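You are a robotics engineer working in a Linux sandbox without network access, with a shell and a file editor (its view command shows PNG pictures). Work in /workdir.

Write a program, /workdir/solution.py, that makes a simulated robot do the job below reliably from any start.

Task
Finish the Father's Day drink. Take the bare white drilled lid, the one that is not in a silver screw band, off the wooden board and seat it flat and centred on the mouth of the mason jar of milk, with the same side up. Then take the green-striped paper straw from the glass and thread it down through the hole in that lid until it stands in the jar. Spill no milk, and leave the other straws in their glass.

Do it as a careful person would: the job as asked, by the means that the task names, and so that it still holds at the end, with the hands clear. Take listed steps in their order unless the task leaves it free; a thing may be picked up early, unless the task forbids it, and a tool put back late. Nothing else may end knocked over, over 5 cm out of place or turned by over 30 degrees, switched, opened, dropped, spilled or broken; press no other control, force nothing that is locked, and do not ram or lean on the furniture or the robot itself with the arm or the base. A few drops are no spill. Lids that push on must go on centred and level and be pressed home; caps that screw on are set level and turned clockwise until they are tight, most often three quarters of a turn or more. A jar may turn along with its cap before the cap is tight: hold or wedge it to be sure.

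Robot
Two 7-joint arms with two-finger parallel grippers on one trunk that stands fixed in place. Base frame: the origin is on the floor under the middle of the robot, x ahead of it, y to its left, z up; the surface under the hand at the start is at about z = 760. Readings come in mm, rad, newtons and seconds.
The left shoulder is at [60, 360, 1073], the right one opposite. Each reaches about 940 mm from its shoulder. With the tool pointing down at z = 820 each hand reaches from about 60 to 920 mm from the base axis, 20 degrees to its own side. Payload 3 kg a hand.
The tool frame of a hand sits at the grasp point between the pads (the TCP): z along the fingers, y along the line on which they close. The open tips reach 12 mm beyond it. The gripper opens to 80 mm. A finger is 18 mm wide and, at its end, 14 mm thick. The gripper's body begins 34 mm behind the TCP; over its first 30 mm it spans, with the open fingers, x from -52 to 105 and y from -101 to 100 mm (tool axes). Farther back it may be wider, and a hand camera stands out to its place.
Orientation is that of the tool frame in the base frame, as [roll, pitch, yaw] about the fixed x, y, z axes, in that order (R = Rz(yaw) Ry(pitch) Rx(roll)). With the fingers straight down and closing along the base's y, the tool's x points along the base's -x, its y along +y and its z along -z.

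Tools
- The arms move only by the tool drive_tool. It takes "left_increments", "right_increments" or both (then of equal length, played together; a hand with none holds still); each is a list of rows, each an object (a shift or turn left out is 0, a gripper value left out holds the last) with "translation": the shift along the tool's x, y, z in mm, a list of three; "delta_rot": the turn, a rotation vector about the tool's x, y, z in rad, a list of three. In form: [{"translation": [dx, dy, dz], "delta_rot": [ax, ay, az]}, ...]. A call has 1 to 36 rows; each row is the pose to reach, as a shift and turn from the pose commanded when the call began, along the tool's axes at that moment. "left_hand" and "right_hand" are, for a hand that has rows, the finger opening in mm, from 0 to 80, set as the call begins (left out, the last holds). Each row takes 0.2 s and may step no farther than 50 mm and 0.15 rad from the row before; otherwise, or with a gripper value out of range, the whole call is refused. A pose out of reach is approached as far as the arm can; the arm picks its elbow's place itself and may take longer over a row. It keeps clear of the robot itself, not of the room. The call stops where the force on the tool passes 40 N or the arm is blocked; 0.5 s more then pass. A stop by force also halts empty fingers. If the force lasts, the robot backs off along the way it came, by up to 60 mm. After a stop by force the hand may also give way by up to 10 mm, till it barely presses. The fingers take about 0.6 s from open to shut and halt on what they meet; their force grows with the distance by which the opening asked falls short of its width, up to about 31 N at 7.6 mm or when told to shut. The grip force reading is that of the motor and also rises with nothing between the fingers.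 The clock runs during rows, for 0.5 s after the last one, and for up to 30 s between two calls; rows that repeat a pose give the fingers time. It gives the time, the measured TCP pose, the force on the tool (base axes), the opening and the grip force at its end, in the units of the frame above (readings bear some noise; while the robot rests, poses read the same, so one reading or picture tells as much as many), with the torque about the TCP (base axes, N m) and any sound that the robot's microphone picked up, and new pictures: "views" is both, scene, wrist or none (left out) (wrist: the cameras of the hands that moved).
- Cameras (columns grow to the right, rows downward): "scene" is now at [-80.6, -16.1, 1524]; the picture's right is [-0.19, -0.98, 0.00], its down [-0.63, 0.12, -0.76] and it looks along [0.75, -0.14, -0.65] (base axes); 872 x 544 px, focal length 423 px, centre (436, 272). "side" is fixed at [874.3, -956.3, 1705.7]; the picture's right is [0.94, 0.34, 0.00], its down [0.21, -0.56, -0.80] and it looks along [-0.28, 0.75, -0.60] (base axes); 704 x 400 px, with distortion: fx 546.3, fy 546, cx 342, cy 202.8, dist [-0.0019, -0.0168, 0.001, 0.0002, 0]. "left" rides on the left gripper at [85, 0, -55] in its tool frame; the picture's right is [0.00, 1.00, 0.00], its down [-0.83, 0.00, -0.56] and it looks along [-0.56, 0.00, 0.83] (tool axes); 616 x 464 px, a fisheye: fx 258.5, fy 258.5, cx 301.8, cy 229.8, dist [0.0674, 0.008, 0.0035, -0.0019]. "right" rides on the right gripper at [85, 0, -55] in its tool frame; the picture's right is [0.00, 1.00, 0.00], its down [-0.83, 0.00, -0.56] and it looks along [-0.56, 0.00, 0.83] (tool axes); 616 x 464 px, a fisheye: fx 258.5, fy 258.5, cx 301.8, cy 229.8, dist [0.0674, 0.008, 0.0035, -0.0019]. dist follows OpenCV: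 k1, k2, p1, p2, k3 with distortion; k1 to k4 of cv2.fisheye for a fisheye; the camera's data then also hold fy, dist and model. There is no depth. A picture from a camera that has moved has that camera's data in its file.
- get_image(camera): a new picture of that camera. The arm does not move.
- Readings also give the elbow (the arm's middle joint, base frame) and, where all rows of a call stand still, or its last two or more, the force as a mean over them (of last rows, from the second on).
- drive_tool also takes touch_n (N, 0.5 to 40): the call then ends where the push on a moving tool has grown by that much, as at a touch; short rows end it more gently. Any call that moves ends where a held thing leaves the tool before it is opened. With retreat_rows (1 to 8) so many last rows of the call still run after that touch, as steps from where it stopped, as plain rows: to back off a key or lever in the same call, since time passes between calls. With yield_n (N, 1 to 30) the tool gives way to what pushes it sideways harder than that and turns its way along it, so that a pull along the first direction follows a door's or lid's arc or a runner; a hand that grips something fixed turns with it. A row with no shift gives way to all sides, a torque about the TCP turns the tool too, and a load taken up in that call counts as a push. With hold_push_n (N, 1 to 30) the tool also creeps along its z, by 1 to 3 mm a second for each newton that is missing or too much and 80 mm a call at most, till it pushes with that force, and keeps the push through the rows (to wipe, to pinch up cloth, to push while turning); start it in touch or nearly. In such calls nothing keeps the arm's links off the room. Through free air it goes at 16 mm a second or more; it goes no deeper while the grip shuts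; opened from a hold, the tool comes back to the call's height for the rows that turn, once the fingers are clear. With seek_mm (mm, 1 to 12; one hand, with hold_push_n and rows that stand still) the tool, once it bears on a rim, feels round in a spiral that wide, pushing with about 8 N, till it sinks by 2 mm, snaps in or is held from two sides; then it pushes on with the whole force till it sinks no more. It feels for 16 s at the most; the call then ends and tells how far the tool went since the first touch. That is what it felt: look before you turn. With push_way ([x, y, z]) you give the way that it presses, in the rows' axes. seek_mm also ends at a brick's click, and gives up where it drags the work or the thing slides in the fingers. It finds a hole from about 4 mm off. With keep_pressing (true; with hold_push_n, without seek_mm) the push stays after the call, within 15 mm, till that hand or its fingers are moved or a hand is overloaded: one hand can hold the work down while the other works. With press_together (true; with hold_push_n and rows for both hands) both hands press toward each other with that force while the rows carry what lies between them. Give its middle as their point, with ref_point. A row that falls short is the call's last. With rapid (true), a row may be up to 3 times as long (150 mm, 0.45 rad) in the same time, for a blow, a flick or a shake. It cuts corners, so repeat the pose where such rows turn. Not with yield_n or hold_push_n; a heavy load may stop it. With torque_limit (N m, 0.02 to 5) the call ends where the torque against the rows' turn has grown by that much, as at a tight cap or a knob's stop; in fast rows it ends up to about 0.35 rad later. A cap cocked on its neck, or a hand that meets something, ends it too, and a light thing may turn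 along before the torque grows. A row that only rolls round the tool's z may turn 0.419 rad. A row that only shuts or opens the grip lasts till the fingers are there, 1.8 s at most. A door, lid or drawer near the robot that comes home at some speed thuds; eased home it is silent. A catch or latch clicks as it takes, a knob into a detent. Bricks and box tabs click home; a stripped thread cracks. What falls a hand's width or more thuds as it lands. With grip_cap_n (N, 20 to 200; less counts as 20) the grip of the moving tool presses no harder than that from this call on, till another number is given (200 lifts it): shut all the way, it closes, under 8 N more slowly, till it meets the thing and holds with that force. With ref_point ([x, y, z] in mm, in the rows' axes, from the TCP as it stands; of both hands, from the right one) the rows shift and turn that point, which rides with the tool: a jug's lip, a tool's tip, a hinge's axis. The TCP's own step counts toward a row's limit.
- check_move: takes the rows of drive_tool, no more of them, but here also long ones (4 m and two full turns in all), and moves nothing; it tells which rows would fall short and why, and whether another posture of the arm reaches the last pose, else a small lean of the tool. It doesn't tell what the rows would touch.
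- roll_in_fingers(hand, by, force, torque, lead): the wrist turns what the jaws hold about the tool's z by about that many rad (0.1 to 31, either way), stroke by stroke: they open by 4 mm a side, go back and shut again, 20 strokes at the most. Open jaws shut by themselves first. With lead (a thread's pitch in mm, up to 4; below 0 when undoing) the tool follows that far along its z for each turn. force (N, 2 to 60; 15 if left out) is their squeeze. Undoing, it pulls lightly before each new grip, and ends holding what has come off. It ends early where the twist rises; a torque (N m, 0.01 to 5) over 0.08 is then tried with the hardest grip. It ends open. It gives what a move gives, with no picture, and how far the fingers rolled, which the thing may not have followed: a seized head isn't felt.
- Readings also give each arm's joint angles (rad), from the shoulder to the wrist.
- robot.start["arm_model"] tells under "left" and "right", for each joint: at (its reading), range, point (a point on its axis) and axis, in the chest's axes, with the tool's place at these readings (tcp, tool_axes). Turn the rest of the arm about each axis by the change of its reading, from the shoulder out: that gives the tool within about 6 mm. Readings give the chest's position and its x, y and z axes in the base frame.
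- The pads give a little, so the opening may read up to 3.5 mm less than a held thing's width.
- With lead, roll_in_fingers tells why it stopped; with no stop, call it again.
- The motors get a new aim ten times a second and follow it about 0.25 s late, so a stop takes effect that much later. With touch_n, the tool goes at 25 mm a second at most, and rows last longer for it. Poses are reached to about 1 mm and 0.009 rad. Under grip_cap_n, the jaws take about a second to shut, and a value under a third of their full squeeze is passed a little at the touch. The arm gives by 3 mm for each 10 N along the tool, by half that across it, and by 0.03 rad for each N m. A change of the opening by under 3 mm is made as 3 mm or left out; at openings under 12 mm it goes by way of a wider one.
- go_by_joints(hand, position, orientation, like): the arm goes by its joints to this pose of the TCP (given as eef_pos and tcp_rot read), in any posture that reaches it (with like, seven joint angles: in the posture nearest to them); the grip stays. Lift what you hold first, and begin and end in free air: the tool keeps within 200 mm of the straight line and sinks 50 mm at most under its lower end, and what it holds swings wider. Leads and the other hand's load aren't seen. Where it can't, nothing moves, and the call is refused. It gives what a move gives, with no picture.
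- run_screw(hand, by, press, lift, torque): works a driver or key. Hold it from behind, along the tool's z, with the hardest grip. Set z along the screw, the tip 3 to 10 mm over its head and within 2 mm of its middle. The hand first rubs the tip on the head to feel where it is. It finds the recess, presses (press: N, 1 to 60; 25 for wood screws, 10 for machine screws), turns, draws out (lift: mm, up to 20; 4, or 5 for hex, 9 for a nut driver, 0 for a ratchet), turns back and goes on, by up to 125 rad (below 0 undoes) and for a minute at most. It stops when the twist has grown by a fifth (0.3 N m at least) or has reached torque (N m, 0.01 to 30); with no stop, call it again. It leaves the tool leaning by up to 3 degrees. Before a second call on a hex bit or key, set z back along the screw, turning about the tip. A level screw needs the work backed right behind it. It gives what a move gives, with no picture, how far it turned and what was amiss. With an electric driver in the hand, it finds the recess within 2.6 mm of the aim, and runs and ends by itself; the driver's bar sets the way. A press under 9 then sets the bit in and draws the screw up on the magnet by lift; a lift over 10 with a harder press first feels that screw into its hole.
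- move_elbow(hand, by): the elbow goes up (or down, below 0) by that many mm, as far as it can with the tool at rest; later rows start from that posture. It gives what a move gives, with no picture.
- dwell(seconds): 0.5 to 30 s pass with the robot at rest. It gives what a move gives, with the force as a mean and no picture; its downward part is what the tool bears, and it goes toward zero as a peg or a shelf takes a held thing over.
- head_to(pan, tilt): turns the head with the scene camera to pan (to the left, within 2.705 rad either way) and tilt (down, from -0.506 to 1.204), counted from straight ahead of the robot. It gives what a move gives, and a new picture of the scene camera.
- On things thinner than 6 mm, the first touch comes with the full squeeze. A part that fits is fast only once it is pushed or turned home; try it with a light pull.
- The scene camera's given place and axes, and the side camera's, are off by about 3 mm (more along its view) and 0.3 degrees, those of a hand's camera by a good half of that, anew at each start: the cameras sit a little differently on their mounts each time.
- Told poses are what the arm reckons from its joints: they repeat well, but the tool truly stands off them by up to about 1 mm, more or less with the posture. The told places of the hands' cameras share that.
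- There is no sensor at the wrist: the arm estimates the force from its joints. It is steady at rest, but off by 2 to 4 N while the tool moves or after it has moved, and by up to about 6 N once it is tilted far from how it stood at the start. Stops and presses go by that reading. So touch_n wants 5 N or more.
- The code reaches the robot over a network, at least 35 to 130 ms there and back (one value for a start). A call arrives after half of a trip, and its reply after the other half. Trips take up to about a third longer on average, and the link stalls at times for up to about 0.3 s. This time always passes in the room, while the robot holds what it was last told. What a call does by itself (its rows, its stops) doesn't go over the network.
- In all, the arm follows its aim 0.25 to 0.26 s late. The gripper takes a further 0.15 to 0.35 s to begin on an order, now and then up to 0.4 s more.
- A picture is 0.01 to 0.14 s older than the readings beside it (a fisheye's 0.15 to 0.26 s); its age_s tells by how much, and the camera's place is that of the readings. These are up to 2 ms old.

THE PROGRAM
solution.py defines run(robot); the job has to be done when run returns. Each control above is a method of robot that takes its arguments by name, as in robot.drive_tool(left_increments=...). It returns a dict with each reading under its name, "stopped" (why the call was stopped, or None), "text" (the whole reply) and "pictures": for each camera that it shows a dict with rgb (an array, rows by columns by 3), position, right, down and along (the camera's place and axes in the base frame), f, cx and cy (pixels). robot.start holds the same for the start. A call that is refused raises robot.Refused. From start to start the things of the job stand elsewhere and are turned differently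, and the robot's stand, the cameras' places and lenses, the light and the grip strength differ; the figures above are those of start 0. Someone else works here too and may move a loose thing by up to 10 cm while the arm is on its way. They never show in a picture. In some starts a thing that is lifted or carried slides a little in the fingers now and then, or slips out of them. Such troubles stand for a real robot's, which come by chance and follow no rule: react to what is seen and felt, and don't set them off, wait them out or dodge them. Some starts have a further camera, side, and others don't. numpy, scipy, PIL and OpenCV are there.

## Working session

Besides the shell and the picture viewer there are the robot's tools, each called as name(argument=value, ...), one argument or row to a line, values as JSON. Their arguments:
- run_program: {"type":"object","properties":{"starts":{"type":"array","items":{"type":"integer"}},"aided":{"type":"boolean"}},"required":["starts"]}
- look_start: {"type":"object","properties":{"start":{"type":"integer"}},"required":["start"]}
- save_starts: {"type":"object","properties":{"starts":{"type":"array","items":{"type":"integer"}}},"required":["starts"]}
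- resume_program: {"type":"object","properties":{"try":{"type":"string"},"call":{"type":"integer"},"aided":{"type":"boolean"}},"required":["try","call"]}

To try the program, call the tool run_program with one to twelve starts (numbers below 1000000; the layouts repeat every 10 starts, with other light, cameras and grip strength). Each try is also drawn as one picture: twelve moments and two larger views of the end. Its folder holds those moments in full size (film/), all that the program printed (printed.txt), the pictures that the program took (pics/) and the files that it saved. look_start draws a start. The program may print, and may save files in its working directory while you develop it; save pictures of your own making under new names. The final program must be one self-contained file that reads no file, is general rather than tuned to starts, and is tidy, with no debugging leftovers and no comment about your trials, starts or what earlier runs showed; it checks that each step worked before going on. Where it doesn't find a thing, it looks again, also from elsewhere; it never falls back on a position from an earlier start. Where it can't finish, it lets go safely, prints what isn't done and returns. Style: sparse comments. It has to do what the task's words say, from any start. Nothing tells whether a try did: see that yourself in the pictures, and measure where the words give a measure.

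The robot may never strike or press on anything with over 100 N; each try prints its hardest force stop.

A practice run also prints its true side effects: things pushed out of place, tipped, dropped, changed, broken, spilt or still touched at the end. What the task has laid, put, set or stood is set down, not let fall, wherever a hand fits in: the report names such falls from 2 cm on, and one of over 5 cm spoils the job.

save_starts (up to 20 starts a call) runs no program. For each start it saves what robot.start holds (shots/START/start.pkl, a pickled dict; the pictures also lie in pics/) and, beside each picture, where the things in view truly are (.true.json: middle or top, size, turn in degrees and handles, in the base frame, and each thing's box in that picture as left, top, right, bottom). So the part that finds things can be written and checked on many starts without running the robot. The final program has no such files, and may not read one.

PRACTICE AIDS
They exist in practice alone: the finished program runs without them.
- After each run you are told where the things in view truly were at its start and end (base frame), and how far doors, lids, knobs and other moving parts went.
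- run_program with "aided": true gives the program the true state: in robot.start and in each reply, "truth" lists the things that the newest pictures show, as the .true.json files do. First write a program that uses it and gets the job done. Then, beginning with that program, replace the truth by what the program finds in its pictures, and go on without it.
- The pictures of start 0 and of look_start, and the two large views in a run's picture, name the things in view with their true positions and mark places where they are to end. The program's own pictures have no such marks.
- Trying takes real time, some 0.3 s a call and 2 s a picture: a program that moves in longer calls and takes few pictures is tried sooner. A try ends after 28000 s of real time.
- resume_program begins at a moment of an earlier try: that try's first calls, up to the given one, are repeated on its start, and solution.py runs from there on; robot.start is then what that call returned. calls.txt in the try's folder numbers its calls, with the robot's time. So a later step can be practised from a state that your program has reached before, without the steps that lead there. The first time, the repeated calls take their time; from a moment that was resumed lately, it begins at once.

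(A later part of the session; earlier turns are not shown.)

run_program(
  starts=[0,1,2,3,4,5],
  aided=true,
)

```text
start 0: the program ran to its end; ended at 61 s after 45 calls; force stops 0; side effects: straw broken; picture: runs/011_start0/film.png
truly, at the start (base frame, mm): drilled jar lid middle [550.0, 170.0, 795.0], turned -90.0 degrees; mason jar middle [461.0, -98.0, 821.0], turned -115.0 degrees; paper straw middle [852.0, -226.0, 858.0], turned -156.0 degrees; bottle cap middle [510.0, -430.0, 977.0], turned -105.0 degrees; original almond milk bottle middle [510.0, -430.0, 871.0], turned -105.0 degrees; screw band middle [653.0, 83.0, 801.0], turned -15.0 degrees; pine backing board middle [591.0, 240.0, 776.0], turned -90.0 degrees; pilot-holed jar lid middle [653.0, 83.0, 796.0], turned -15.0 degrees; clippers handle middle [663.0, -200.0, 765.0], turned to 20.0 degrees (shut 0.0, open 20.0)
truly, at the end (base frame, mm): drilled jar lid middle [550.0, 170.0, 795.0], turned -90.0 degrees; mason jar middle [461.0, -98.0, 821.0], turned -115.0 degrees; paper straw middle [853.0, -225.0, 858.0], turned -146.0 degrees; paper straw middle [854.0, -193.0, 858.0], turned 110.0 degrees; paper straw middle [883.0, -229.0, 858.0], turned -69.0 degrees; paper straw middle [888.0, -196.0, 858.0], turned 25.0 degrees; straw glass middle [870.0, -210.0, 813.0], turned -90.0 degrees; wire clippers middle [699.0, -211.0, 765.0], turned 70.0 degrees; clippers handle middle [663.0, -200.0, 765.0], turned to 20.0 degrees (shut 0.0, open 20.0); centre punch middle [666.0, -348.0, 765.0], turned -15.0 degrees; bottle cap middle [510.0, -430.0, 977.0], turned -105.0 degrees; drill speed switch middle [815.0, 31.0, 794.0], slid to 0.0 (shut 0.0, open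 9.0); kitchen scale middle [750.0, -515.0, 769.0], turned -90.0 degrees; original almond milk bottle middle [510.0, -430.0, 871.0], turned -105.0 degrees; spare battery pack middle [970.0, -522.0, 813.0], turned -90.0 degrees; battery charger middle [970.0, -495.0, 783.0], turned -90.0 degrees
truly, parts that move: clippers handle turns from 0 (shut) to 20 (open) degrees: 20 at the start, 20 to 20 on the way, 20 at the end; drill speed switch slides from 0 (shut) to 9 (open) mm: 0 at the start, 0 to 0 on the way, 0 at the end
RESULT 0 5.9 [(6.5, 0.2, -153), (6.0, 2.6, -152), (6.0, 0.5, -152), (6.0, 0.0, -151), (6.0, 0.5, -151)]
RESULT 0 5.7 [(6.0, 0.4, -151), (6.0, 0.1, -149), (6.0, 0.0, -148), (6.0, 0.2, -148), (6.0, 0.2, -148)]
RESULT 0 5.5 [(6.0, 0.0, -148), (6.0, 0.0, -148), (6.0, 0.1, -148), (6.2, 0.0, -148), (6.5, 0.0, -148)]
RESULT 0 5.3 [(5.7, 3.0, -147), (4.4, 26.4, -149), (4.7, 0.9, -147), (5.2, 0.0, -147), (4.4, 0.7, -146)]

start 1: the program ran to its end; ended at 69 s after 55 calls; force stops 0; side effects: straw broken; picture: runs/011_start1/film.png
truly, at the start (base frame, mm): drilled jar lid middle [650.0, 220.0, 795.0], turned -90.0 degrees; mason jar middle [604.0, -231.0, 821.0], turned -24.0 degrees; paper straw middle [952.0, -176.0, 858.0], turned -156.0 degrees; bottle cap middle [610.0, -380.0, 977.0], turned -105.0 degrees; original almond milk bottle middle [610.0, -380.0, 871.0], turned -105.0 degrees; screw band middle [753.0, 133.0, 801.0], turned -15.0 degrees; pine backing board middle [691.0, 290.0, 776.0], turned -90.0 degrees; pilot-holed jar lid middle [753.0, 133.0, 796.0], turned -15.0 degrees; centre punch middle [766.0, -298.0, 765.0], turned -15.0 degrees; clippers handle middle [763.0, -150.0, 765.0], turned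 to 20.0 degrees (shut 0.0, open 20.0); kitchen scale tare button middle [764.0, -520.0, 779.0], slid to -0.0 (shut 0.0, open 2.0); wire clippers middle [799.0, -161.0, 765.0], turned 70.0 degrees; drill chuck middle [853.0, 144.0, 796.0], turned to -0.0 degrees (shut 0.0, open 360.0)
truly, at the end (base frame, mm): drilled jar lid middle [650.0, 220.0, 795.0], turned -90.0 degrees; mason jar middle [604.0, -231.0, 821.0], turned -24.0 degrees; paper straw middle [953.0, -176.0, 857.0], turned -172.0 degrees; paper straw middle [979.0, -181.0, 857.0], turned -70.0 degrees; paper straw middle [960.0, -140.0, 857.0], turned 110.0 degrees; paper straw middle [990.0, -151.0, 857.0], turned 26.0 degrees; straw glass middle [970.0, -160.0, 813.0], turned -90.0 degrees; wire clippers middle [799.0, -161.0, 765.0], turned 70.0 degrees; clippers handle middle [763.0, -150.0, 765.0], turned to 20.0 degrees (shut 0.0, open 20.0); centre punch middle [766.0, -298.0, 765.0], turned -15.0 degrees; bottle cap middle [610.0, -380.0, 977.0], turned -105.0 degrees; kitchen scale middle [850.0, -465.0, 769.0], turned -90.0 degrees; drill speed switch middle [915.0, 81.0, 794.0], slid to 0.0 (shut 0.0, open 9.0); original almond milk bottle middle [610.0, -380.0, 871.0], turned -105.0 degrees; spare battery pack middle [1070.0, -472.0, 813.0], turned -90.0 degrees; battery charger middle [1070.0, -445.0, 783.0], turned -90.0 degrees
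truly, parts that move: clippers handle turns from 0 (shut) to 20 (open) degrees: 20 at the start, 20 to 20 on the way, 20 at the end; kitchen scale tare button slides from 0 (shut) to 2 (open) mm: -0 at the start, -0 to -0 on the way, -0 at the end; drill chuck turns from 0 (shut) to 360 (open) degrees: -0 at the start, -0 to -0 on the way, -0 at the end; drill speed switch slides from 0 (shut) to 9 (open) mm: 0 at the start, 0 to 0 on the way, 0 at the end
RESULT 1 5.9 [(7.0, 0.1, -153), (5.9, 0.7, -153), (5.9, 0.7, -153), (5.9, 0.1, -153), (5.9, 0.5, -153)]
RESULT 1 5.7 [(5.9, 0.0, -153), (5.9, 0.0, -153), (6.3, 0.0, -153), (6.6, 0.0, -153), (5.9, 3.4, -153)]
RESULT 1 5.5 [(5.6, 0.0, -172), (5.2, 0.1, -172), (4.9, 0.1, -172), (5.6, 0.0, -172), (5.2, 0.1, -172)]
RESULT 1 5.3 [(6.3, 0.1, -172), (4.5, 0.1, -172), (4.9, 0.0, -172), (5.9, 0.0, -172), (5.9, 0.0, -172)]
RESULT 1 5.1 [(5.6, 0.0, -172), (5.2, 0.0, -172), (4.2, 0.2, -172), (4.5, 0.0, -172), (4.9, 0.1, -172)]

start 2: the program ran to its end; ended at 78 s after 65 calls; force stops 0; side effects: straw broken; picture: runs/011_start2/film.png
truly, at the start (base frame, mm): drilled jar lid middle [550.0, 220.0, 795.0], turned -90.0 degrees; mason jar middle [466.0, -124.0, 821.0], turned 103.0 degrees; paper straw middle [852.0, -176.0, 858.0], turned -156.0 degrees; bottle cap middle [510.0, -380.0, 977.0], turned -105.0 degrees; original almond milk bottle middle [510.0, -380.0, 871.0], turned -105.0 degrees; screw band middle [653.0, 133.0, 801.0], turned -15.0 degrees; pilot-holed jar lid middle [653.0, 133.0, 796.0], turned -15.0 degrees; drill chuck middle [753.0, 144.0, 796.0], turned to -0.0 degrees (shut 0.0, open 360.0); pine backing board middle [591.0, 290.0, 776.0], turned -90.0 degrees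; drill speed switch middle [815.0, 81.0, 794.0], slid to 0.0 (shut 0.0, open 9.0); drill trigger middle [842.0, 156.0, 795.0], slid to -0.0 (shut 0.0, open 7.0); centre punch middle [666.0, -298.0, 765.0], turned -15.0 degrees; cordless drill middle [868.0, 155.0, 794.0], turned 153.0 degrees; clippers handle middle [663.0, -150.0, 765.0], turned to 20.0 degrees (shut 0.0, open 20.0); wire clippers middle [699.0, -161.0, 765.0], turned 70.0 degrees; battery pack middle [916.0, 238.0, 794.0], turned 153.0 degrees
truly, at the end (base frame, mm): drilled jar lid middle [550.0, 220.0, 795.0], turned -90.0 degrees; mason jar middle [466.0, -124.0, 821.0], turned 103.0 degrees; paper straw middle [853.0, -175.0, 857.0], turned -136.0 degrees; paper straw middle [859.0, -140.0, 857.0], turned 111.0 degrees; paper straw middle [882.0, -179.0, 857.0], turned -63.0 degrees; paper straw middle [892.0, -158.0, 857.0], turned 25.0 degrees; straw glass middle [870.0, -160.0, 813.0], turned -89.0 degrees; wire clippers middle [699.0, -161.0, 765.0], turned 70.0 degrees; clippers handle middle [663.0, -150.0, 765.0], turned to 20.0 degrees (shut 0.0, open 20.0); centre punch middle [666.0, -298.0, 765.0], turned -15.0 degrees; screw band middle [653.0, 133.0, 801.0], turned -15.0 degrees; pilot-holed jar lid middle [653.0, 133.0, 796.0], turned -15.0 degrees; bottle cap middle [510.0, -380.0, 977.0], turned -105.0 degrees; drill chuck middle [753.0, 144.0, 796.0], turned to -0.0 degrees (shut 0.0, open 360.0); drill speed switch middle [815.0, 81.0, 794.0], slid to 0.0 (shut 0.0, open 9.0); kitchen scale middle [750.0, -465.0, 769.0], turned -90.0 degrees
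truly, parts that move: drill chuck turns from 0 (shut) to 360 (open) degrees: -0 at the start, -0 to -0 on the way, -0 at the end; drill speed switch slides from 0 (shut) to 9 (open) mm: 0 at the start, 0 to 0 on the way, 0 at the end; drill trigger slides from 0 (shut) to 7 (open) mm: -0 at the start, -0 to -0 on the way, -0 at the end; clippers handle turns from 0 (shut) to 20 (open) degrees: 20 at the start, 20 to 20 on the way, 20 at the end
RESULT 2 5.9 [(6.3, 0.1, -153), (6.7, 0.0, -153), (5.9, 0.9, -153), (5.9, 0.3, -153), (5.9, 0.4, -152)]
RESULT 2 5.7 [(5.9, 0.1, -152), (5.9, 0.0, -151), (6.3, 0.0, -151), (6.7, 0.0, -151), (5.9, 2.1, -152)]
RESULT 2 5.5 [(5.9, 0.5, -153), (5.9, 0.1, -153), (4.1, 20.1, -144), (6.3, 0.0, -144), (4.8, 0.1, -144)]
RESULT 2 5.3 [(5.5, 0.1, -144), (5.5, 0.1, -144), (4.8, 0.1, -144), (5.5, 0.1, -144), (5.5, 0.1, -144)]
RESULT 2 5.1 [(4.8, 0.1, -144), (5.9, 0.2, -144), (5.5, 0.1, -144), (5.2, 0.0, -144), (4.4, 0.1, -144)]
RESULT 2 4.9 [(5.2, 0.0, -144), (4.4, 0.2, -136), (4.8, 0.0, -136), (5.5, 0.1, -136), (5.5, 0.0, -136)]

start 3: the program ran to its end; ended at 59 s after 45 calls; force stops 0; side effects: none; picture: runs/011_start3/film.png
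truly, at the start (base frame, mm): drilled jar lid middle [600.0, 170.0, 795.0], turned -90.0 degrees; mason jar middle [515.0, -103.0, 821.0], turned 158.0 degrees; paper straw middle [902.0, -226.0, 858.0], turned -156.0 degrees; bottle cap middle [560.0, -430.0, 977.0], turned -105.0 degrees; original almond milk bottle middle [560.0, -430.0, 871.0], turned -105.0 degrees; pine backing board middle [641.0, 240.0, 776.0], turned -90.0 degrees; screw band middle [703.0, 83.0, 801.0], turned -15.0 degrees; pilot-holed jar lid middle [703.0, 83.0, 796.0], turned -15.0 degrees; centre punch middle [716.0, -348.0, 765.0], turned -15.0 degrees; clippers handle middle [713.0, -200.0, 765.0], turned to 20.0 degrees (shut 0.0, open 20.0); drill chuck middle [803.0, 94.0, 796.0], turned to -0.0 degrees (shut 0.0, open 360.0); wire clippers middle [749.0, -212.0, 765.0], turned 70.0 degrees
truly, at the end (base frame, mm): drilled jar lid middle [600.0, 170.0, 795.0], turned -90.0 degrees; mason jar middle [515.0, -103.0, 821.0], turned 158.0 degrees; paper straw middle [903.0, -226.0, 858.0], turned -156.0 degrees; paper straw middle [905.0, -192.0, 858.0], turned 111.0 degrees; paper straw middle [935.0, -228.0, 858.0], turned -69.0 degrees; paper straw middle [938.0, -196.0, 858.0], turned 24.0 degrees; straw glass middle [920.0, -210.0, 813.0], turned -90.0 degrees; wire clippers middle [749.0, -212.0, 765.0], turned 70.0 degrees; clippers handle middle [713.0, -200.0, 765.0], turned to 20.0 degrees (shut 0.0, open 20.0); centre punch middle [716.0, -348.0, 765.0], turned -15.0 degrees; bottle cap middle [560.0, -430.0, 977.0], turned -105.0 degrees; kitchen scale middle [800.0, -515.0, 769.0], turned -90.0 degrees; drill speed switch middle [865.0, 30.0, 794.0], slid to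 0.0 (shut 0.0, open 9.0); original almond milk bottle middle [560.0, -430.0, 871.0], turned -105.0 degrees; spare battery pack middle [1020.0, -522.0, 813.0], turned -90.0 degrees; pine backing board middle [641.0, 240.0, 776.0], turned -90.0 degrees
truly, parts that move: clippers handle turns from 0 (shut) to 20 (open) degrees: 20 at the start, 20 to 20 on the way, 20 at the end; drill chuck turns from 0 (shut) to 360 (open) degrees: -0 at the start, -0 to -0 on the way, -0 at the end; drill speed switch slides from 0 (shut) to 9 (open) mm: 0 at the start, 0 to 0 on the way, 0 at the end; drill direction switch slides from -4 (shut) to 4 (open) mm: 4 at the start, 4 to 4 on the way, 4 at the end
RESULT 3 5.9 [(5.4, 0.1, -158), (5.4, 1.2, -158), (5.4, 0.6, -158), (5.4, 0.8, -158), (5.4, 1.7, -158)]
RESULT 3 5.7 [(5.4, 1.1, -158), (5.4, 1.6, -158), (5.4, 1.3, -158), (5.4, 1.3, -158), (5.4, 1.4, -158)]
RESULT 3 5.5 [(5.7, 1.9, -161), (5.4, 0.9, -158), (5.4, 1.2, -158), (5.4, 1.3, -158), (5.4, 1.0, -157)]
RESULT 3 5.3 [(5.4, 1.4, -158), (5.4, 1.5, -158), (5.4, 1.3, -158), (5.4, 1.0, -158), (5.4, 1.5, -157)]

start 4: the program ran to its end; ended at 72 s after 55 calls; force stops 0; side effects: none; picture: runs/011_start4/film.png
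truly, at the start (base frame, mm): drilled jar lid middle [550.0, 220.0, 795.0], turned -90.0 degrees; mason jar middle [525.0, -175.0, 821.0], turned -49.0 degrees; paper straw middle [852.0, -176.0, 858.0], turned -156.0 degrees; bottle cap middle [510.0, -380.0, 977.0], turned -105.0 degrees; original almond milk bottle middle [510.0, -380.0, 871.0], turned -105.0 degrees; screw band middle [653.0, 133.0, 801.0], turned -15.0 degrees; pilot-holed jar lid middle [653.0, 133.0, 796.0], turned -15.0 degrees; pine backing board middle [591.0, 290.0, 776.0], turned -90.0 degrees; drill chuck middle [753.0, 144.0, 796.0], turned to -0.0 degrees (shut 0.0, open 360.0)
truly, at the end (base frame, mm): drilled jar lid middle [550.0, 220.0, 795.0], turned -90.0 degrees; mason jar middle [525.0, -175.0, 821.0], turned -49.0 degrees; paper straw middle [853.0, -176.0, 858.0], turned -157.0 degrees; paper straw middle [856.0, -142.0, 858.0], turned 110.0 degrees; paper straw middle [881.0, -180.0, 857.0], turned -68.0 degrees; paper straw middle [892.0, -155.0, 857.0], turned 29.0 degrees; straw glass middle [870.0, -160.0, 813.0], turned -90.0 degrees; wire clippers middle [699.0, -161.0, 765.0], turned 70.0 degrees; clippers handle middle [663.0, -150.0, 765.0], turned to 20.0 degrees (shut 0.0, open 20.0); centre punch middle [666.0, -298.0, 765.0], turned -15.0 degrees; bottle cap middle [510.0, -380.0, 977.0], turned -105.0 degrees; drill speed switch middle [815.0, 81.0, 794.0], slid to 0.0 (shut 0.0, open 9.0); kitchen scale middle [750.0, -465.0, 769.0], turned -90.0 degrees; original almond milk bottle middle [510.0, -380.0, 871.0], turned -105.0 degrees; spare battery pack middle [970.0, -472.0, 813.0], turned -90.0 degrees; battery charger middle [970.0, -445.0, 783.0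], turned -90.0 degrees
truly, parts that move: drill chuck turns from 0 (shut) to 360 (open) degrees: -0 at the start, -0 to -0 on the way, -0 at the end; clippers handle turns from 0 (shut) to 20 (open) degrees: 20 at the start, 20 to 20 on the way, 20 at the end; drill speed switch slides from 0 (shut) to 9 (open) mm: 0 at the start, 0 to 0 on the way, 0 at the end; drill direction switch slides from -4 (shut) to 4 (open) mm: 4 at the start, 4 to 4 on the way, 4 at the end
RESULT 4 5.9 [(6.2, 0.1, -153), (7.0, 0.1, -153), (5.9, 0.0, -153), (5.5, 0.4, -158), (5.5, 1.5, -158)]
RESULT 4 5.7 [(5.5, 1.5, -158), (5.5, 2.3, -158), (5.5, 1.9, -158), (5.5, 2.1, -158), (5.5, 2.4, -158)]
RESULT 4 5.5 [(5.5, 1.9, -158), (5.5, 1.4, -158), (5.5, 1.9, -158), (5.5, 2.2, -158), (5.5, 2.1, -157)]
RESULT 4 5.3 [(5.5, 1.7, -158), (5.5, 2.1, -158), (5.5, 2.0, -158), (5.5, 1.8, -158), (5.5, 2.3, -157)]
RESULT 4 5.1 [(5.5, 2.2, -157), (5.5, 1.2, -157), (5.5, 1.8, -157), (5.5, 2.0, -157), (5.5, 2.3, -157)]

start 5: the program ran to its end; ended at 81 s after 65 calls; force stops 0; side effects: none; picture: runs/011_start5/film.png
truly, at the start (base frame, mm): drilled jar lid middle [600.0, 170.0, 795.0], turned -90.0 degrees; mason jar middle [512.0, -81.0, 821.0], turned 7.0 degrees; paper straw middle [902.0, -226.0, 858.0], turned -156.0 degrees; bottle cap middle [560.0, -430.0, 977.0], turned -105.0 degrees; original almond milk bottle middle [560.0, -430.0, 871.0], turned -105.0 degrees; screw band middle [703.0, 83.0, 801.0], turned -15.0 degrees; pilot-holed jar lid middle [703.0, 83.0, 796.0], turned -15.0 degrees; pine backing board middle [641.0, 240.0, 776.0], turned -90.0 degrees; drill chuck middle [803.0, 94.0, 796.0], turned to -0.0 degrees (shut 0.0, open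 360.0); clippers handle middle [713.0, -200.0, 765.0], turned to 20.0 degrees (shut 0.0, open 20.0)
truly, at the end (base frame, mm): drilled jar lid middle [600.0, 170.0, 795.0], turned -90.0 degrees; mason jar middle [512.0, -81.0, 821.0], turned 7.0 degrees; paper straw middle [903.0, -225.0, 857.0], turned -156.0 degrees; paper straw middle [905.0, -193.0, 858.0], turned 110.0 degrees; paper straw middle [931.0, -230.0, 857.0], turned -67.0 degrees; paper straw middle [942.0, -206.0, 857.0], turned 28.0 degrees; straw glass middle [920.0, -210.0, 813.0], turned -90.0 degrees; wire clippers middle [749.0, -212.0, 765.0], turned 70.0 degrees; clippers handle middle [713.0, -200.0, 765.0], turned to 20.0 degrees (shut 0.0, open 20.0); centre punch middle [716.0, -348.0, 765.0], turned -15.0 degrees; bottle cap middle [560.0, -430.0, 977.0], turned -105.0 degrees; drill speed switch middle [865.0, 30.0, 794.0], slid to 0.0 (shut 0.0, open 9.0); kitchen scale middle [800.0, -515.0, 769.0], turned -90.0 degrees; original almond milk bottle middle [560.0, -430.0, 871.0], turned -105.0 degrees; spare battery pack middle [1020.0, -522.0, 813.0], turned -90.0 degrees; battery charger middle [1020.0, -495.0, 783.0], turned -90.0 degrees
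truly, parts that move: drill chuck turns from 0 (shut) to 360 (open) degrees: -0 at the start, -0 to -0 on the way, -0 at the end; clippers handle turns from 0 (shut) to 20 (open) degrees: 20 at the start, 20 to 20 on the way, 20 at the end; drill speed switch slides from 0 (shut) to 9 (open) mm: 0 at the start, 0 to 0 on the way, 0 at the end
RESULT 5 5.9 [(6.7, 0.0, -153), (5.5, 0.3, -156), (5.5, 1.3, -157), (5.5, 1.2, -158), (5.5, 1.9, -159)]
RESULT 5 5.7 [(5.5, 1.2, -157), (5.5, 1.0, -157), (5.5, 1.6, -158), (5.5, 1.5, -158), (5.5, 1.3, -158)]
RESULT 5 5.5 [(5.5, 1.2, -158), (5.5, 1.3, -158), (5.5, 1.8, -158), (5.5, 1.0, -158), (5.5, 0.3, -158)]
RESULT 5 5.3 [(5.5, 0.8, -158), (5.5, 1.6, -158), (5.5, 1.2, -158), (5.5, 0.8, -158), (5.5, 1.4, -158)]
RESULT 5 5.1 [(5.5, 0.6, -158), (5.5, 0.7, -158), (5.5, 1.3, -158), (5.5, 1.3, -158), (5.5, 1.2, -158)]
RESULT 5 4.9 [(4.4, 21.3, -158), (4.6, 0.1, -158), (5.1, 0.1, -157), (4.6, 0.7, -158), (5.1, 0.0, -156)]
```

```bash
cd /workdir && ls -la . dev runs && cat dev/lib0.py dev/common.py dev/keys.py && cat dev/e9.py
```

```text
.:
total 32
drwxr-xr-x  7 agent agent 4096 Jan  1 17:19 .
drwxr-xr-x 22 root  root  4096 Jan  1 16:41 ..
drwxr-xr-x  2 agent agent 4096 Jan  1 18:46 dev
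drwxr-xr-x  2 agent agent 4096 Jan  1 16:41 pics
drwxr-xr-x 29 agent agent 4096 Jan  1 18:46 runs
drwxr-xr-x 22 agent agent 4096 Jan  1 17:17 shots
-rw-r--r--  1 agent agent 3770 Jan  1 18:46 solution.py
drwxr-xr-x  3 agent agent 4096 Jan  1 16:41 start0

dev:
total 56
drwxr-xr-x 2 agent agent 4096 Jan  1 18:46 .
drwxr-xr-x 7 agent agent 4096 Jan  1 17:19 ..
-rw-r--r-- 1 agent agent 1594 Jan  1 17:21 common.py
-rw-r--r-- 1 agent agent 1140 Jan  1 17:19 e1.py
-rw-r--r-- 1 agent agent 2553 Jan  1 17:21 e2.py
-rw-r--r-- 1 agent agent 2079 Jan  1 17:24 e3.py
-rw-r--r-- 1 agent agent  957 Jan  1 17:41 e4.py
-rw-r--r-- 1 agent agent 2497 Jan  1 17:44 e5.py
-rw-r--r-- 1 agent agent 2296 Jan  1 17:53 e6.py
-rw-r--r-- 1 agent agent  861 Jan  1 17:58 e7.py
-rw-r--r-- 1 agent agent 1515 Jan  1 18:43 e8.py
-rw-r--r-- 1 agent agent 1281 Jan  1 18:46 e9.py
-rw-r--r-- 1 agent agent  411 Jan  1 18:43 keys.py
-rw-r--r-- 1 agent agent 2078 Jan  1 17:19 lib0.py

runs:
total 116
drwxr-xr-x 29 agent agent 4096 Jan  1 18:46 .
drwxr-xr-x  7 agent agent 4096 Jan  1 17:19 ..
drwxr-xr-x  3 agent agent 4096 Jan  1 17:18 002_start9
drwxr-xr-x  4 agent agent 4096 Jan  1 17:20 003_start1
drwxr-xr-x  4 agent agent 4096 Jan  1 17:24 004_start0
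drwxr-xr-x  4 agent agent 4096 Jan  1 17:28 005_start0
drwxr-xr-x  4 agent agent 4096 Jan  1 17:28 005_start2
drwxr-xr-x  4 agent agent 4096 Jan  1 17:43 006_start0
drwxr-xr-x  4 agent agent 4096 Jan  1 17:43 006_start2
drwxr-xr-x  4 agent agent 4096 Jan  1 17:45 007_start0
drwxr-xr-x  4 agent agent 4096 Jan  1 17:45 007_start2
drwxr-xr-x  4 agent agent 4096 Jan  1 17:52 007_start4
drwxr-xr-x  4 agent agent 4096 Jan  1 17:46 007_start5
drwxr-xr-x  4 agent agent 4096 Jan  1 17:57 008_start0
drwxr-xr-x  4 agent agent 4096 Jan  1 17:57 008_start2
drwxr-xr-x  4 agent agent 4096 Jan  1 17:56 008_start4
drwxr-xr-x  4 agent agent 4096 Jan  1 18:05 009_start0
drwxr-xr-x  4 agent agent 4096 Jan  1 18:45 010_start0
drwxr-xr-x  4 agent agent 4096 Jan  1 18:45 010_start1
drwxr-xr-x  4 agent agent 4096 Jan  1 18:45 010_start2
drwxr-xr-x  4 agent agent 4096 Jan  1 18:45 010_start3
drwxr-xr-x  4 agent agent 4096 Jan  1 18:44 010_start4
drwxr-xr-x  4 agent agent 4096 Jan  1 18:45 010_start5
drwxr-xr-x  4 agent agent 4096 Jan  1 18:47 011_start0
drwxr-xr-x  4 agent agent 4096 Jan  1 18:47 011_start1
drwxr-xr-x  4 agent agent 4096 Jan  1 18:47 011_start2
drwxr-xr-x  4 agent agent 4096 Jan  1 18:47 011_start3
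drwxr-xr-x  4 agent agent 4096 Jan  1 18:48 011_start4
drwxr-xr-x  4 agent agent 4096 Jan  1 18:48 011_start5
import numpy as np, cv2
from scipy.spatial.transform import Rotation as Rot

DOWN = np.diag([-1.0, 1.0, -1.0])
def unit(v):
    v = np.asarray(v, float); return v / np.linalg.norm(v)
def down(yaw=0.0, lean=0.0):
    return Rot.from_euler('z', yaw).as_matrix() @ Rot.from_euler('y', -lean).as_matrix() @ DOWN

class Bot:
    def __init__(s, robot):
        s.r = robot; s.st = dict(robot.start)
    def upd(s, rep):
        s.st.update(rep); return rep
    def pose(s, h):
        return np.array(s.st[h + '_eef_pos'], float), Rot.from_euler('xyz', s.st[h + '_tcp_rot']).as_matrix()
    def rows(s, h, p, R, step=35.0, turn=0.12, settle=1):
        p0, R0 = s.pose(h)
        d = R0.T @ (np.asarray(p, float) - p0); w = Rot.from_matrix(R0.T @ R).as_rotvec()
        n = int(max(1, np.ceil(np.linalg.norm(d) / step), np.ceil(np.linalg.norm(w) / turn)))
        n = min(n, 36 - settle)
        return [{'translation': (d * min(k, n) / n).tolist(), 'delta_rot': (w * min(k, n) / n).tolist()} for k in range(1, n + 1 + settle)]
    def move(s, h, p, R=None, opening=None, step=35.0, turn=0.12, settle=1, **kw):
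        if R is None: R = s.pose(h)[1]
        a = {h + '_increments': s.rows(h, p, R, step, turn, settle)}
        if opening is not None: a[h + '_hand'] = opening
        rep = s.upd(s.r.drive_tool(**a, **kw))
        q, Q = s.pose(h)
        print('move', h, np.round(p, 1), '->', q, 'rot err %.3f' % np.linalg.norm(Rot.from_matrix(Q.T @ R).as_rotvec()), 'F', rep[h + '_ft_force'], 'open', rep[h + '_opening'], rep[h + '_grip_force'], rep['stopped'])
        return rep
    def look(s, cam):
        rep = s.upd(s.r.get_image(camera=cam))
        return rep['pictures'][cam]
    def check(s, h, p, R):
        p0, R0 = s.pose(h)
        d = R0.T @ (np.asarray(p, float) - p0); w = Rot.from_matrix(R0.T @ R).as_rotvec()
        return s.r.check_move(**{h + '_increments': [{'translation': d.tolist(), 'delta_rot': w.tolist()}]})
def truth(rep, name):
    T = rep['truth']
    if isinstance(T, dict): T = T.get('things', T)
    return [t for t in T if t['name'] == name]
import pickle, json, glob, numpy as np, cv2
from PIL import Image
def load(s):
    d=pickle.load(open(f'/workdir/shots/{s}/start.pkl','rb'))
    T={}
    for f in glob.glob(f'/workdir/shots/{s}/pics/*.true.json'):
        for t in json.load(open(f))['things']: T[t['name']]=t
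    return d,T
def project(p,P):
    P=np.asarray(P,float); d=P-p['position']
    x,y,z=d@p['right'],d@p['down'],d@p['along']
    if p.get('model')=='fisheye':
        r=np.hypot(x,y); th=np.arctan2(r,z); k=p['dist']; t2=th*th
        td=th*(1+t2*(k[0]+t2*(k[1]+t2*(k[2]+t2*k[3])))); s=td/np.maximum(r,1e-9)
        return np.stack([p['cx']+p['f']*x*s,p['cy']+p['fy']*y*s],-1)
    x=x/z;y=y/z
    if 'dist' in p:
        k1,k2,p1,p2,k3=p['dist']; r2=x*x+y*y; g=1+r2*(k1+r2*(k2+r2*k3))
        x,y=x*g+2*p1*x*y+p2*(r2+2*x*x), y*g+p1*(r2+2*y*y)+2*p2*x*y
    return np.stack([p['cx']+p['f']*x,p['cy']+p.get('fy',p['f'])*y],-1)
def crop(im,c,h,scale):
    c=np.round(c).astype(int)
    I=Image.fromarray(im).crop((c[0]-h,c[1]-h,c[0]+h,c[1]+h))
    return I.resize((int(2*h*scale),)*2,Image.BICUBIC)
def sheet(ims,n,path):
    ims=[Image.fromarray(i) if isinstance(i,np.ndarray) else i for i in ims]
    w=max(i.size[0] for i in ims);h=max(i.size[1] for i in ims)
    W=Image.new('RGB',(w*n,h*((len(ims)+n-1)//n)))
    for i,im in enumerate(ims): W.paste(im,(w*(i%n),h*(i//n)))
    W.save(path)
def pic(f):
    p=json.load(open(f.replace('.png','.json')))
    for k in ('position','right','down','along','dist'):
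        if k in p: p[k]=np.array(p[k],float)
    p['rgb']=np.array(Image.open(f).convert('RGB'))
    return p
KEYS = {(494, 159): 0, (532, 174): 1, (622, 150): 2, (558, 193): 3, (483, 182): 4, (612, 156): 5, (586, 267): 6, (540, 190): 7, (622, 247): 8, (504, 118): 9, (498, 143): 10, (645, 124): 11, (542, 198): 12, (528, 161): 13, (533, 164): 14, (646, 240): 15, (526, 190): 16, (606, 138): 17, (638, 233): 18, (549, 161): 19}
def start_no(b):
    return KEYS.get(tuple(round(v) for v in b.r.start["left_eef_pos"][:2]))
def tr(b, n):
    t = truth(b.st, n)[0]; return t['centre'], t['yaw'], t['tilt']
def grip(b, h, op, n=1, **kw):
    rep = b.upd(b.r.drive_tool(**{h + '_increments': [{}] * n, h + '_hand': op}, **kw))
    return rep[h + '_opening'], rep[h + '_grip_force']
def run(robot):
    b = Bot(robot)
    s = start_no(b); v = s % 6
    straw = np.array(truth(b.st, 'paper straw')[0]['centre'])
    az = np.radians(-157.5)
    ax = np.array([np.sin(.445) * np.cos(az), np.sin(.445) * np.sin(az), np.cos(.445)])
    top = straw + 98.5 * ax
    R = down(az + np.pi, 0.445)
    if v >= 3: R = R @ Rot.from_euler('z', -np.radians(22.5)).as_matrix()
    import builtins
    pr = builtins.print; builtins.print = lambda *a: None
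    b.move('right', top + 120 * ax, R, opening=26)
    b.move('right', top + 25 * ax, R)
    b.move('right', top - 14 * ax, R, step=6)
    builtins.print = pr
    grip(b, 'right', 12.5)
    low = (5.3, 5.1, 4.9)[v % 3]
    for op in np.arange(5.9, low - 0.01, -0.2):
        out = []
        for k in range(5):
            out.append(grip(b, 'right', op, 2) + (int(tr(b, 'paper straw')[1]),)); grip(b, 'right', 12.5)
        print('RESULT', s, '%.1f' % op, out)
    builtins.print = lambda *a: None
    b.move('right', top + 60 * ax, R, step=20)
    builtins.print = pr
```

View /workdir/start0/pics/000_scene.png

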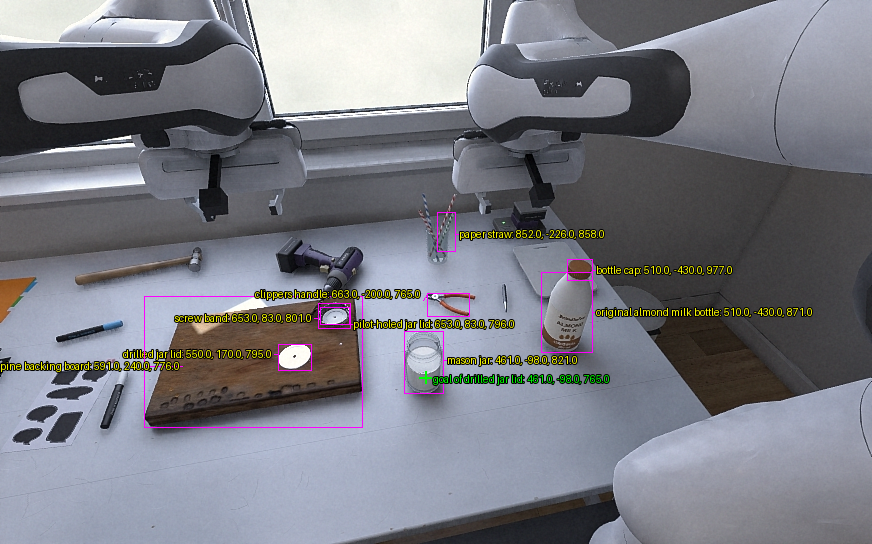

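```bash
cd /workdir && cat dev/e1.py dev/e2.py dev/e5.py dev/e6.py; ls runs/003_start1/pics runs/007_start0/pics runs/008_start0/pics | grep png | tr '\n' ' '; nproc; python3 -c "import cv2,scipy,numpy;print(cv2.__version__,scipy.__version__,numpy.__version__)"
```

```text
def run(robot):
    b = Bot(robot)
    print(type(robot.start['truth']), str(robot.start['truth'])[:600])
    lid = np.array([650, 220, 795.]); jar = np.array([604, -231, 882.]); straw = np.array([952, -176, 858.])
    for lean in (0, 0.2, 0.4):
        for yaw in (0, -0.8):
            print(lean, yaw, b.check('left', jar + [0, 0, 20], down(yaw, lean)))
    for dz in (200, 100, 50, 20):
        b.move('left', lid + [0, 0, dz], down()); b.look('left')
    b.move('left', lid + [-20, 0, 70], down(0, -0.5)); b.look('left')
    b.move('left', lid + [-100, 100, 300], down())
    for dz in (150, 80, 30):
        b.move('right', jar + [0, 0, dz + (60 if dz==150 else 0)], down(0.6)); b.look('right')
    b.move('right', jar + [30, 20, 150], down(0.6, -0.5)); b.look('right')
    ax = np.array([np.sin(.436) * np.cos(np.radians(-156)), np.sin(.436) * np.sin(np.radians(-156)), np.cos(.436)])
    top = straw + 98.5 * ax
    R = down(np.radians(24), 0.436)
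    for d in (200, 120, 60, 25):
        rep = b.move('right', top + d * ax, R); b.look('right')
    print(rep['text'])
    print(b.st['truth'])
    b.move('right', top + 150 * ax, R)
def show(b, *names):
    for n in names: print('   ', [(t['centre'], t['yaw'], t['tilt'], t['foot_top_z']) for t in truth(b.st, n)], n)
def run(robot):
    b = Bot(robot)
    lid = np.array(truth(b.st, 'drilled jar lid')[0]['centre']); jar = np.array(truth(b.st, 'mason jar')[0]['centre'])
    straw = np.array(truth(b.st, 'paper straw')[0]['centre'])
    b.move('right', [450, -480, 1150], down())
    R = down(-0.5)
    b.move('left', lid + [0, 0, 60], R)
    b.move('left', lid + [0, 0, 16], R)
    b.move('left', lid + [0, 0, 5], R, step=1.0, touch_n=5)
    p = b.pose('left')[0]
    b.upd(robot.dwell(seconds=0.5)); print(b.st['left_eef_pos'], b.st['left_ft_force'])
    z0 = p[2]
    b.move('left', [lid[0], lid[1], z0 + 3], R)
    b.move('left', [lid[0], lid[1], z0 + 0.7], R)
    b.move('left', b.pose('left')[0], R, opening=0, grip_cap_n=20, settle=6)
    b.look('left'); show(b, 'drilled jar lid')
    zg = b.pose('left')[0][2]
    b.move('left', [lid[0], lid[1], 950], R, step=20)
    b.look('left'); show(b, 'drilled jar lid')
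    b.move('left', [jar[0], jar[1], 950], R, step=20)
    b.look('left'); show(b, 'drilled jar lid')
    zt = zg + 882 - 793
    b.move('left', [jar[0], jar[1], zt + 8], R, step=20)
    b.move('left', [jar[0], jar[1], zt + 4], R, step=20)
    b.look('left'); show(b, 'drilled jar lid')
    b.move('left', [jar[0], jar[1], zt - 8], R, step=0.7, touch_n=5)
    b.look('left'); show(b, 'drilled jar lid', 'mason jar')
    b.move('left', b.pose('left')[0], R, opening=80, settle=3)
    b.look('left'); show(b, 'drilled jar lid', 'mason jar')
    b.move('left', [jar[0], jar[1], 960], R, step=20)
    b.look('left'); show(b, 'drilled jar lid', 'mason jar')
    b.move('left', [450, 300, 1100], down())
    ax = np.array([np.sin(.436) * np.cos(np.radians(-156)), np.sin(.436) * np.sin(np.radians(-156)), np.cos(.436)])
    top = straw + 98.5 * ax
    R = down(np.radians(24), 0.436)
    b.move('right', top + 120 * ax, R, opening=30)
    b.move('right', top + 25 * ax, R)
    b.move('right', top - 14 * ax, R, step=10); b.look('right'); show(b, 'paper straw')
    b.move('right', b.pose('right')[0], R, opening=0, grip_cap_n=20, settle=6); b.look('right'); show(b, 'paper straw')
    b.move('right', top + 130 * ax, R, step=10); b.look('right'); show(b, 'paper straw')
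    R = down(0.3)
    b.move('right', [jar[0], jar[1], 886 + 183 + 30], R, step=20); b.look('right'); show(b, 'paper straw')
    b.move('right', [jar[0], jar[1], 886 + 183 + 6], R, step=20); b.look('right'); show(b, 'paper straw')
    b.look('scene')
def tr(b, n):
    t = truth(b.st, n)[0]; return t['centre'], t['yaw'], t['tilt'], t['size']
def grip(b, h, op, n=1, **kw):
    rep = b.upd(b.r.drive_tool(**{h + '_increments': [{}] * n, h + '_hand': op}, **kw))
    return rep[h + '_opening'], rep[h + '_grip_force'], rep['stopped']
def run(robot):
    b = Bot(robot)
    key = round(b.st['left_eef_pos'][0])
    lid = np.array(truth(b.st, 'drilled jar lid')[0]['centre'])
    straw = np.array(truth(b.st, 'paper straw')[0]['centre'])
    ax = np.array([np.sin(.436) * np.cos(np.radians(-156)), np.sin(.436) * np.sin(np.radians(-156)), np.cos(.436)])
    top = straw + 98.5 * ax
    if key == 483:
        R = down(-0.5)
        b.move('left', lid + [0, 0, 60], R)
        b.move('left', lid + [0, 0, 16], R)
        b.move('left', lid + [0, 0, 5], R, step=1.0, touch_n=5)
        z0 = b.pose('left')[0][2]
        b.move('left', [lid[0], lid[1], z0 + 0.7], R)
        for op in (67.6, 67.3, 67.1, 66.9, 66.7):
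            out = []
            for k in range(10):
                grip(b, 'left', 76 + 0.13 * k)
                out.append(grip(b, 'left', op, 4)[:2])
            print(op, out, tr(b, 'drilled jar lid'))
        grip(b, 'left', 80)
        b.move('left', lid + [0, 0, 160], R)
        return
    R = down(np.radians(24), 0.436)
    b.move('right', top + 120 * ax, R, opening=20)
    b.move('right', top + 25 * ax, R)
    b.move('right', top - 14 * ax, R, step=10, opening=14)
    if key == 622:
        rep = b.upd(robot.roll_in_fingers(hand='right', by=-0.1, force=3, lead=-0.5))
        print(rep['text'][:2000]); print(tr(b, 'paper straw'))
        b.move('right', top + 10 * ax, R, step=4); print(tr(b, 'paper straw'))
        b.look('right')
        return
    for k in range(12):
        g = grip(b, 'right', 5.7, 4); print(g, tr(b, 'paper straw'))
        if g[1] > 0.6: break
        grip(b, 'right', 13 + 0.2 * k)
    b.look('right')
    b.move('right', top + 130 * ax, R, step=10); print(tr(b, 'paper straw'))
    b.look('right')
    if key == 494:
        print(grip(b, 'right', 0, 6, grip_cap_n=20)); print(truth(b.st, 'paper straw')[0])
        b.look('right')
        b.upd(robot.dwell(seconds=5)); print(b.st['right_opening'], b.st['right_grip_force'], tr(b, 'paper straw'))
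    else:
        b.move('right', [600, -200, 1150], down(0.3), step=20); print(tr(b, 'paper straw'))
        b.upd(robot.dwell(seconds=10)); print(b.st['right_opening'], b.st['right_grip_force'], tr(b, 'paper straw'))
        b.look('right')
def tr(b, n):
    t = truth(b.st, n)[0]; return t['centre'], t['yaw'], t['tilt'], t['foot_top_z']
def grip(b, h, op, n=1, **kw):
    rep = b.upd(b.r.drive_tool(**{h + '_increments': [{}] * n, h + '_hand': op}, **kw))
    return rep[h + '_opening'], rep[h + '_grip_force'], rep['stopped']
def run(robot):
    b = Bot(robot)
    key = round(b.st['left_eef_pos'][0])
    L = 'drilled jar lid'
    lid = np.array(truth(b.st, L)[0]['centre']); jar = np.array(truth(b.st, 'mason jar')[0]['centre'])
    straw = np.array(truth(b.st, 'paper straw')[0]['centre'])
    ax = np.array([np.sin(.436) * np.cos(np.radians(-156)), np.sin(.436) * np.sin(np.radians(-156)), np.cos(.436)])
    top = straw + 98.5 * ax
    b.move('right', [450, -480, 1150], down())
    R = down(-0.5)
    b.move('left', lid + [0, 0, 60], R)
    b.move('left', lid + [0, 0, 16], R)
    b.move('left', lid + [0, 0, 5], R, step=1.0, touch_n=5)
    z0 = b.pose('left')[0][2]
    b.move('left', [lid[0], lid[1], z0 + 0.4], R)
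    print(grip(b, 'left', 65, 4), tr(b, L))
    zg = b.pose('left')[0][2]
    b.move('left', [lid[0], lid[1], 950], R, step=20); print(tr(b, L))
    b.move('left', [jar[0], jar[1], 950], R, step=20); print(tr(b, L))
    if b.st['left_opening'] < 60: return
    off = {494: 0, 622: 2, 483: 4}.get(key, 0)
    jar[0] += off
    zt = zg + 882 - 793
    b.move('left', [jar[0], jar[1], zt + 8], R, step=20); print(tr(b, L)); b.look('left')
    for dz in (2, 1, 0, -1, -2, -3, -4):
        b.move('left', [jar[0], jar[1], zt + dz], R, step=1, settle=2); print(dz, tr(b, L), tr(b, 'mason jar'))
        if b.st['left_ft_force'][2] > 6: break
    b.look('left')
    print(grip(b, 'left', 80, 3), tr(b, L))
    b.move('left', [jar[0], jar[1], 930], R, step=20); print(tr(b, L)); b.look('left')
    b.move('left', [450, 300, 1100], down())
    R = down(np.radians(24), 0.436)
    b.move('right', top + 120 * ax, R, opening=20)
    b.move('right', top + 25 * ax, R)
    b.move('right', top - 14 * ax, R, step=10, opening=14)
    for op, wide in ((5.7, 14), (5.5, 14), (5.5, 20)):
        out = []
        for k in range(12):
            out.append(grip(b, 'right', op, 3)[:2])
            grip(b, 'right', wide + 0.1 * k)
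        print(op, wide, out, tr(b, 'paper straw'))
    b.move('right', top + 130 * ax, R, step=20)
000_left.png 000_right.png 000_scene.png 000_side.png 008_left.png 010_left.png 012_left.png 015_left.png 017_left.png 021_right.png 023_right.png 025_right.png 027_right.png 030_right.png 032_right.png 034_right.png 036_right.png 000_left.png 000_right.png 000_scene.png 000_side.png 006_right.png 009_right.png 011_right.png 000_left.png 000_right.png 000_scene.png 000_side.png 013_left.png 022_left.png 026_left.png 2
4.12.0 1.16.1 2.3.5
```

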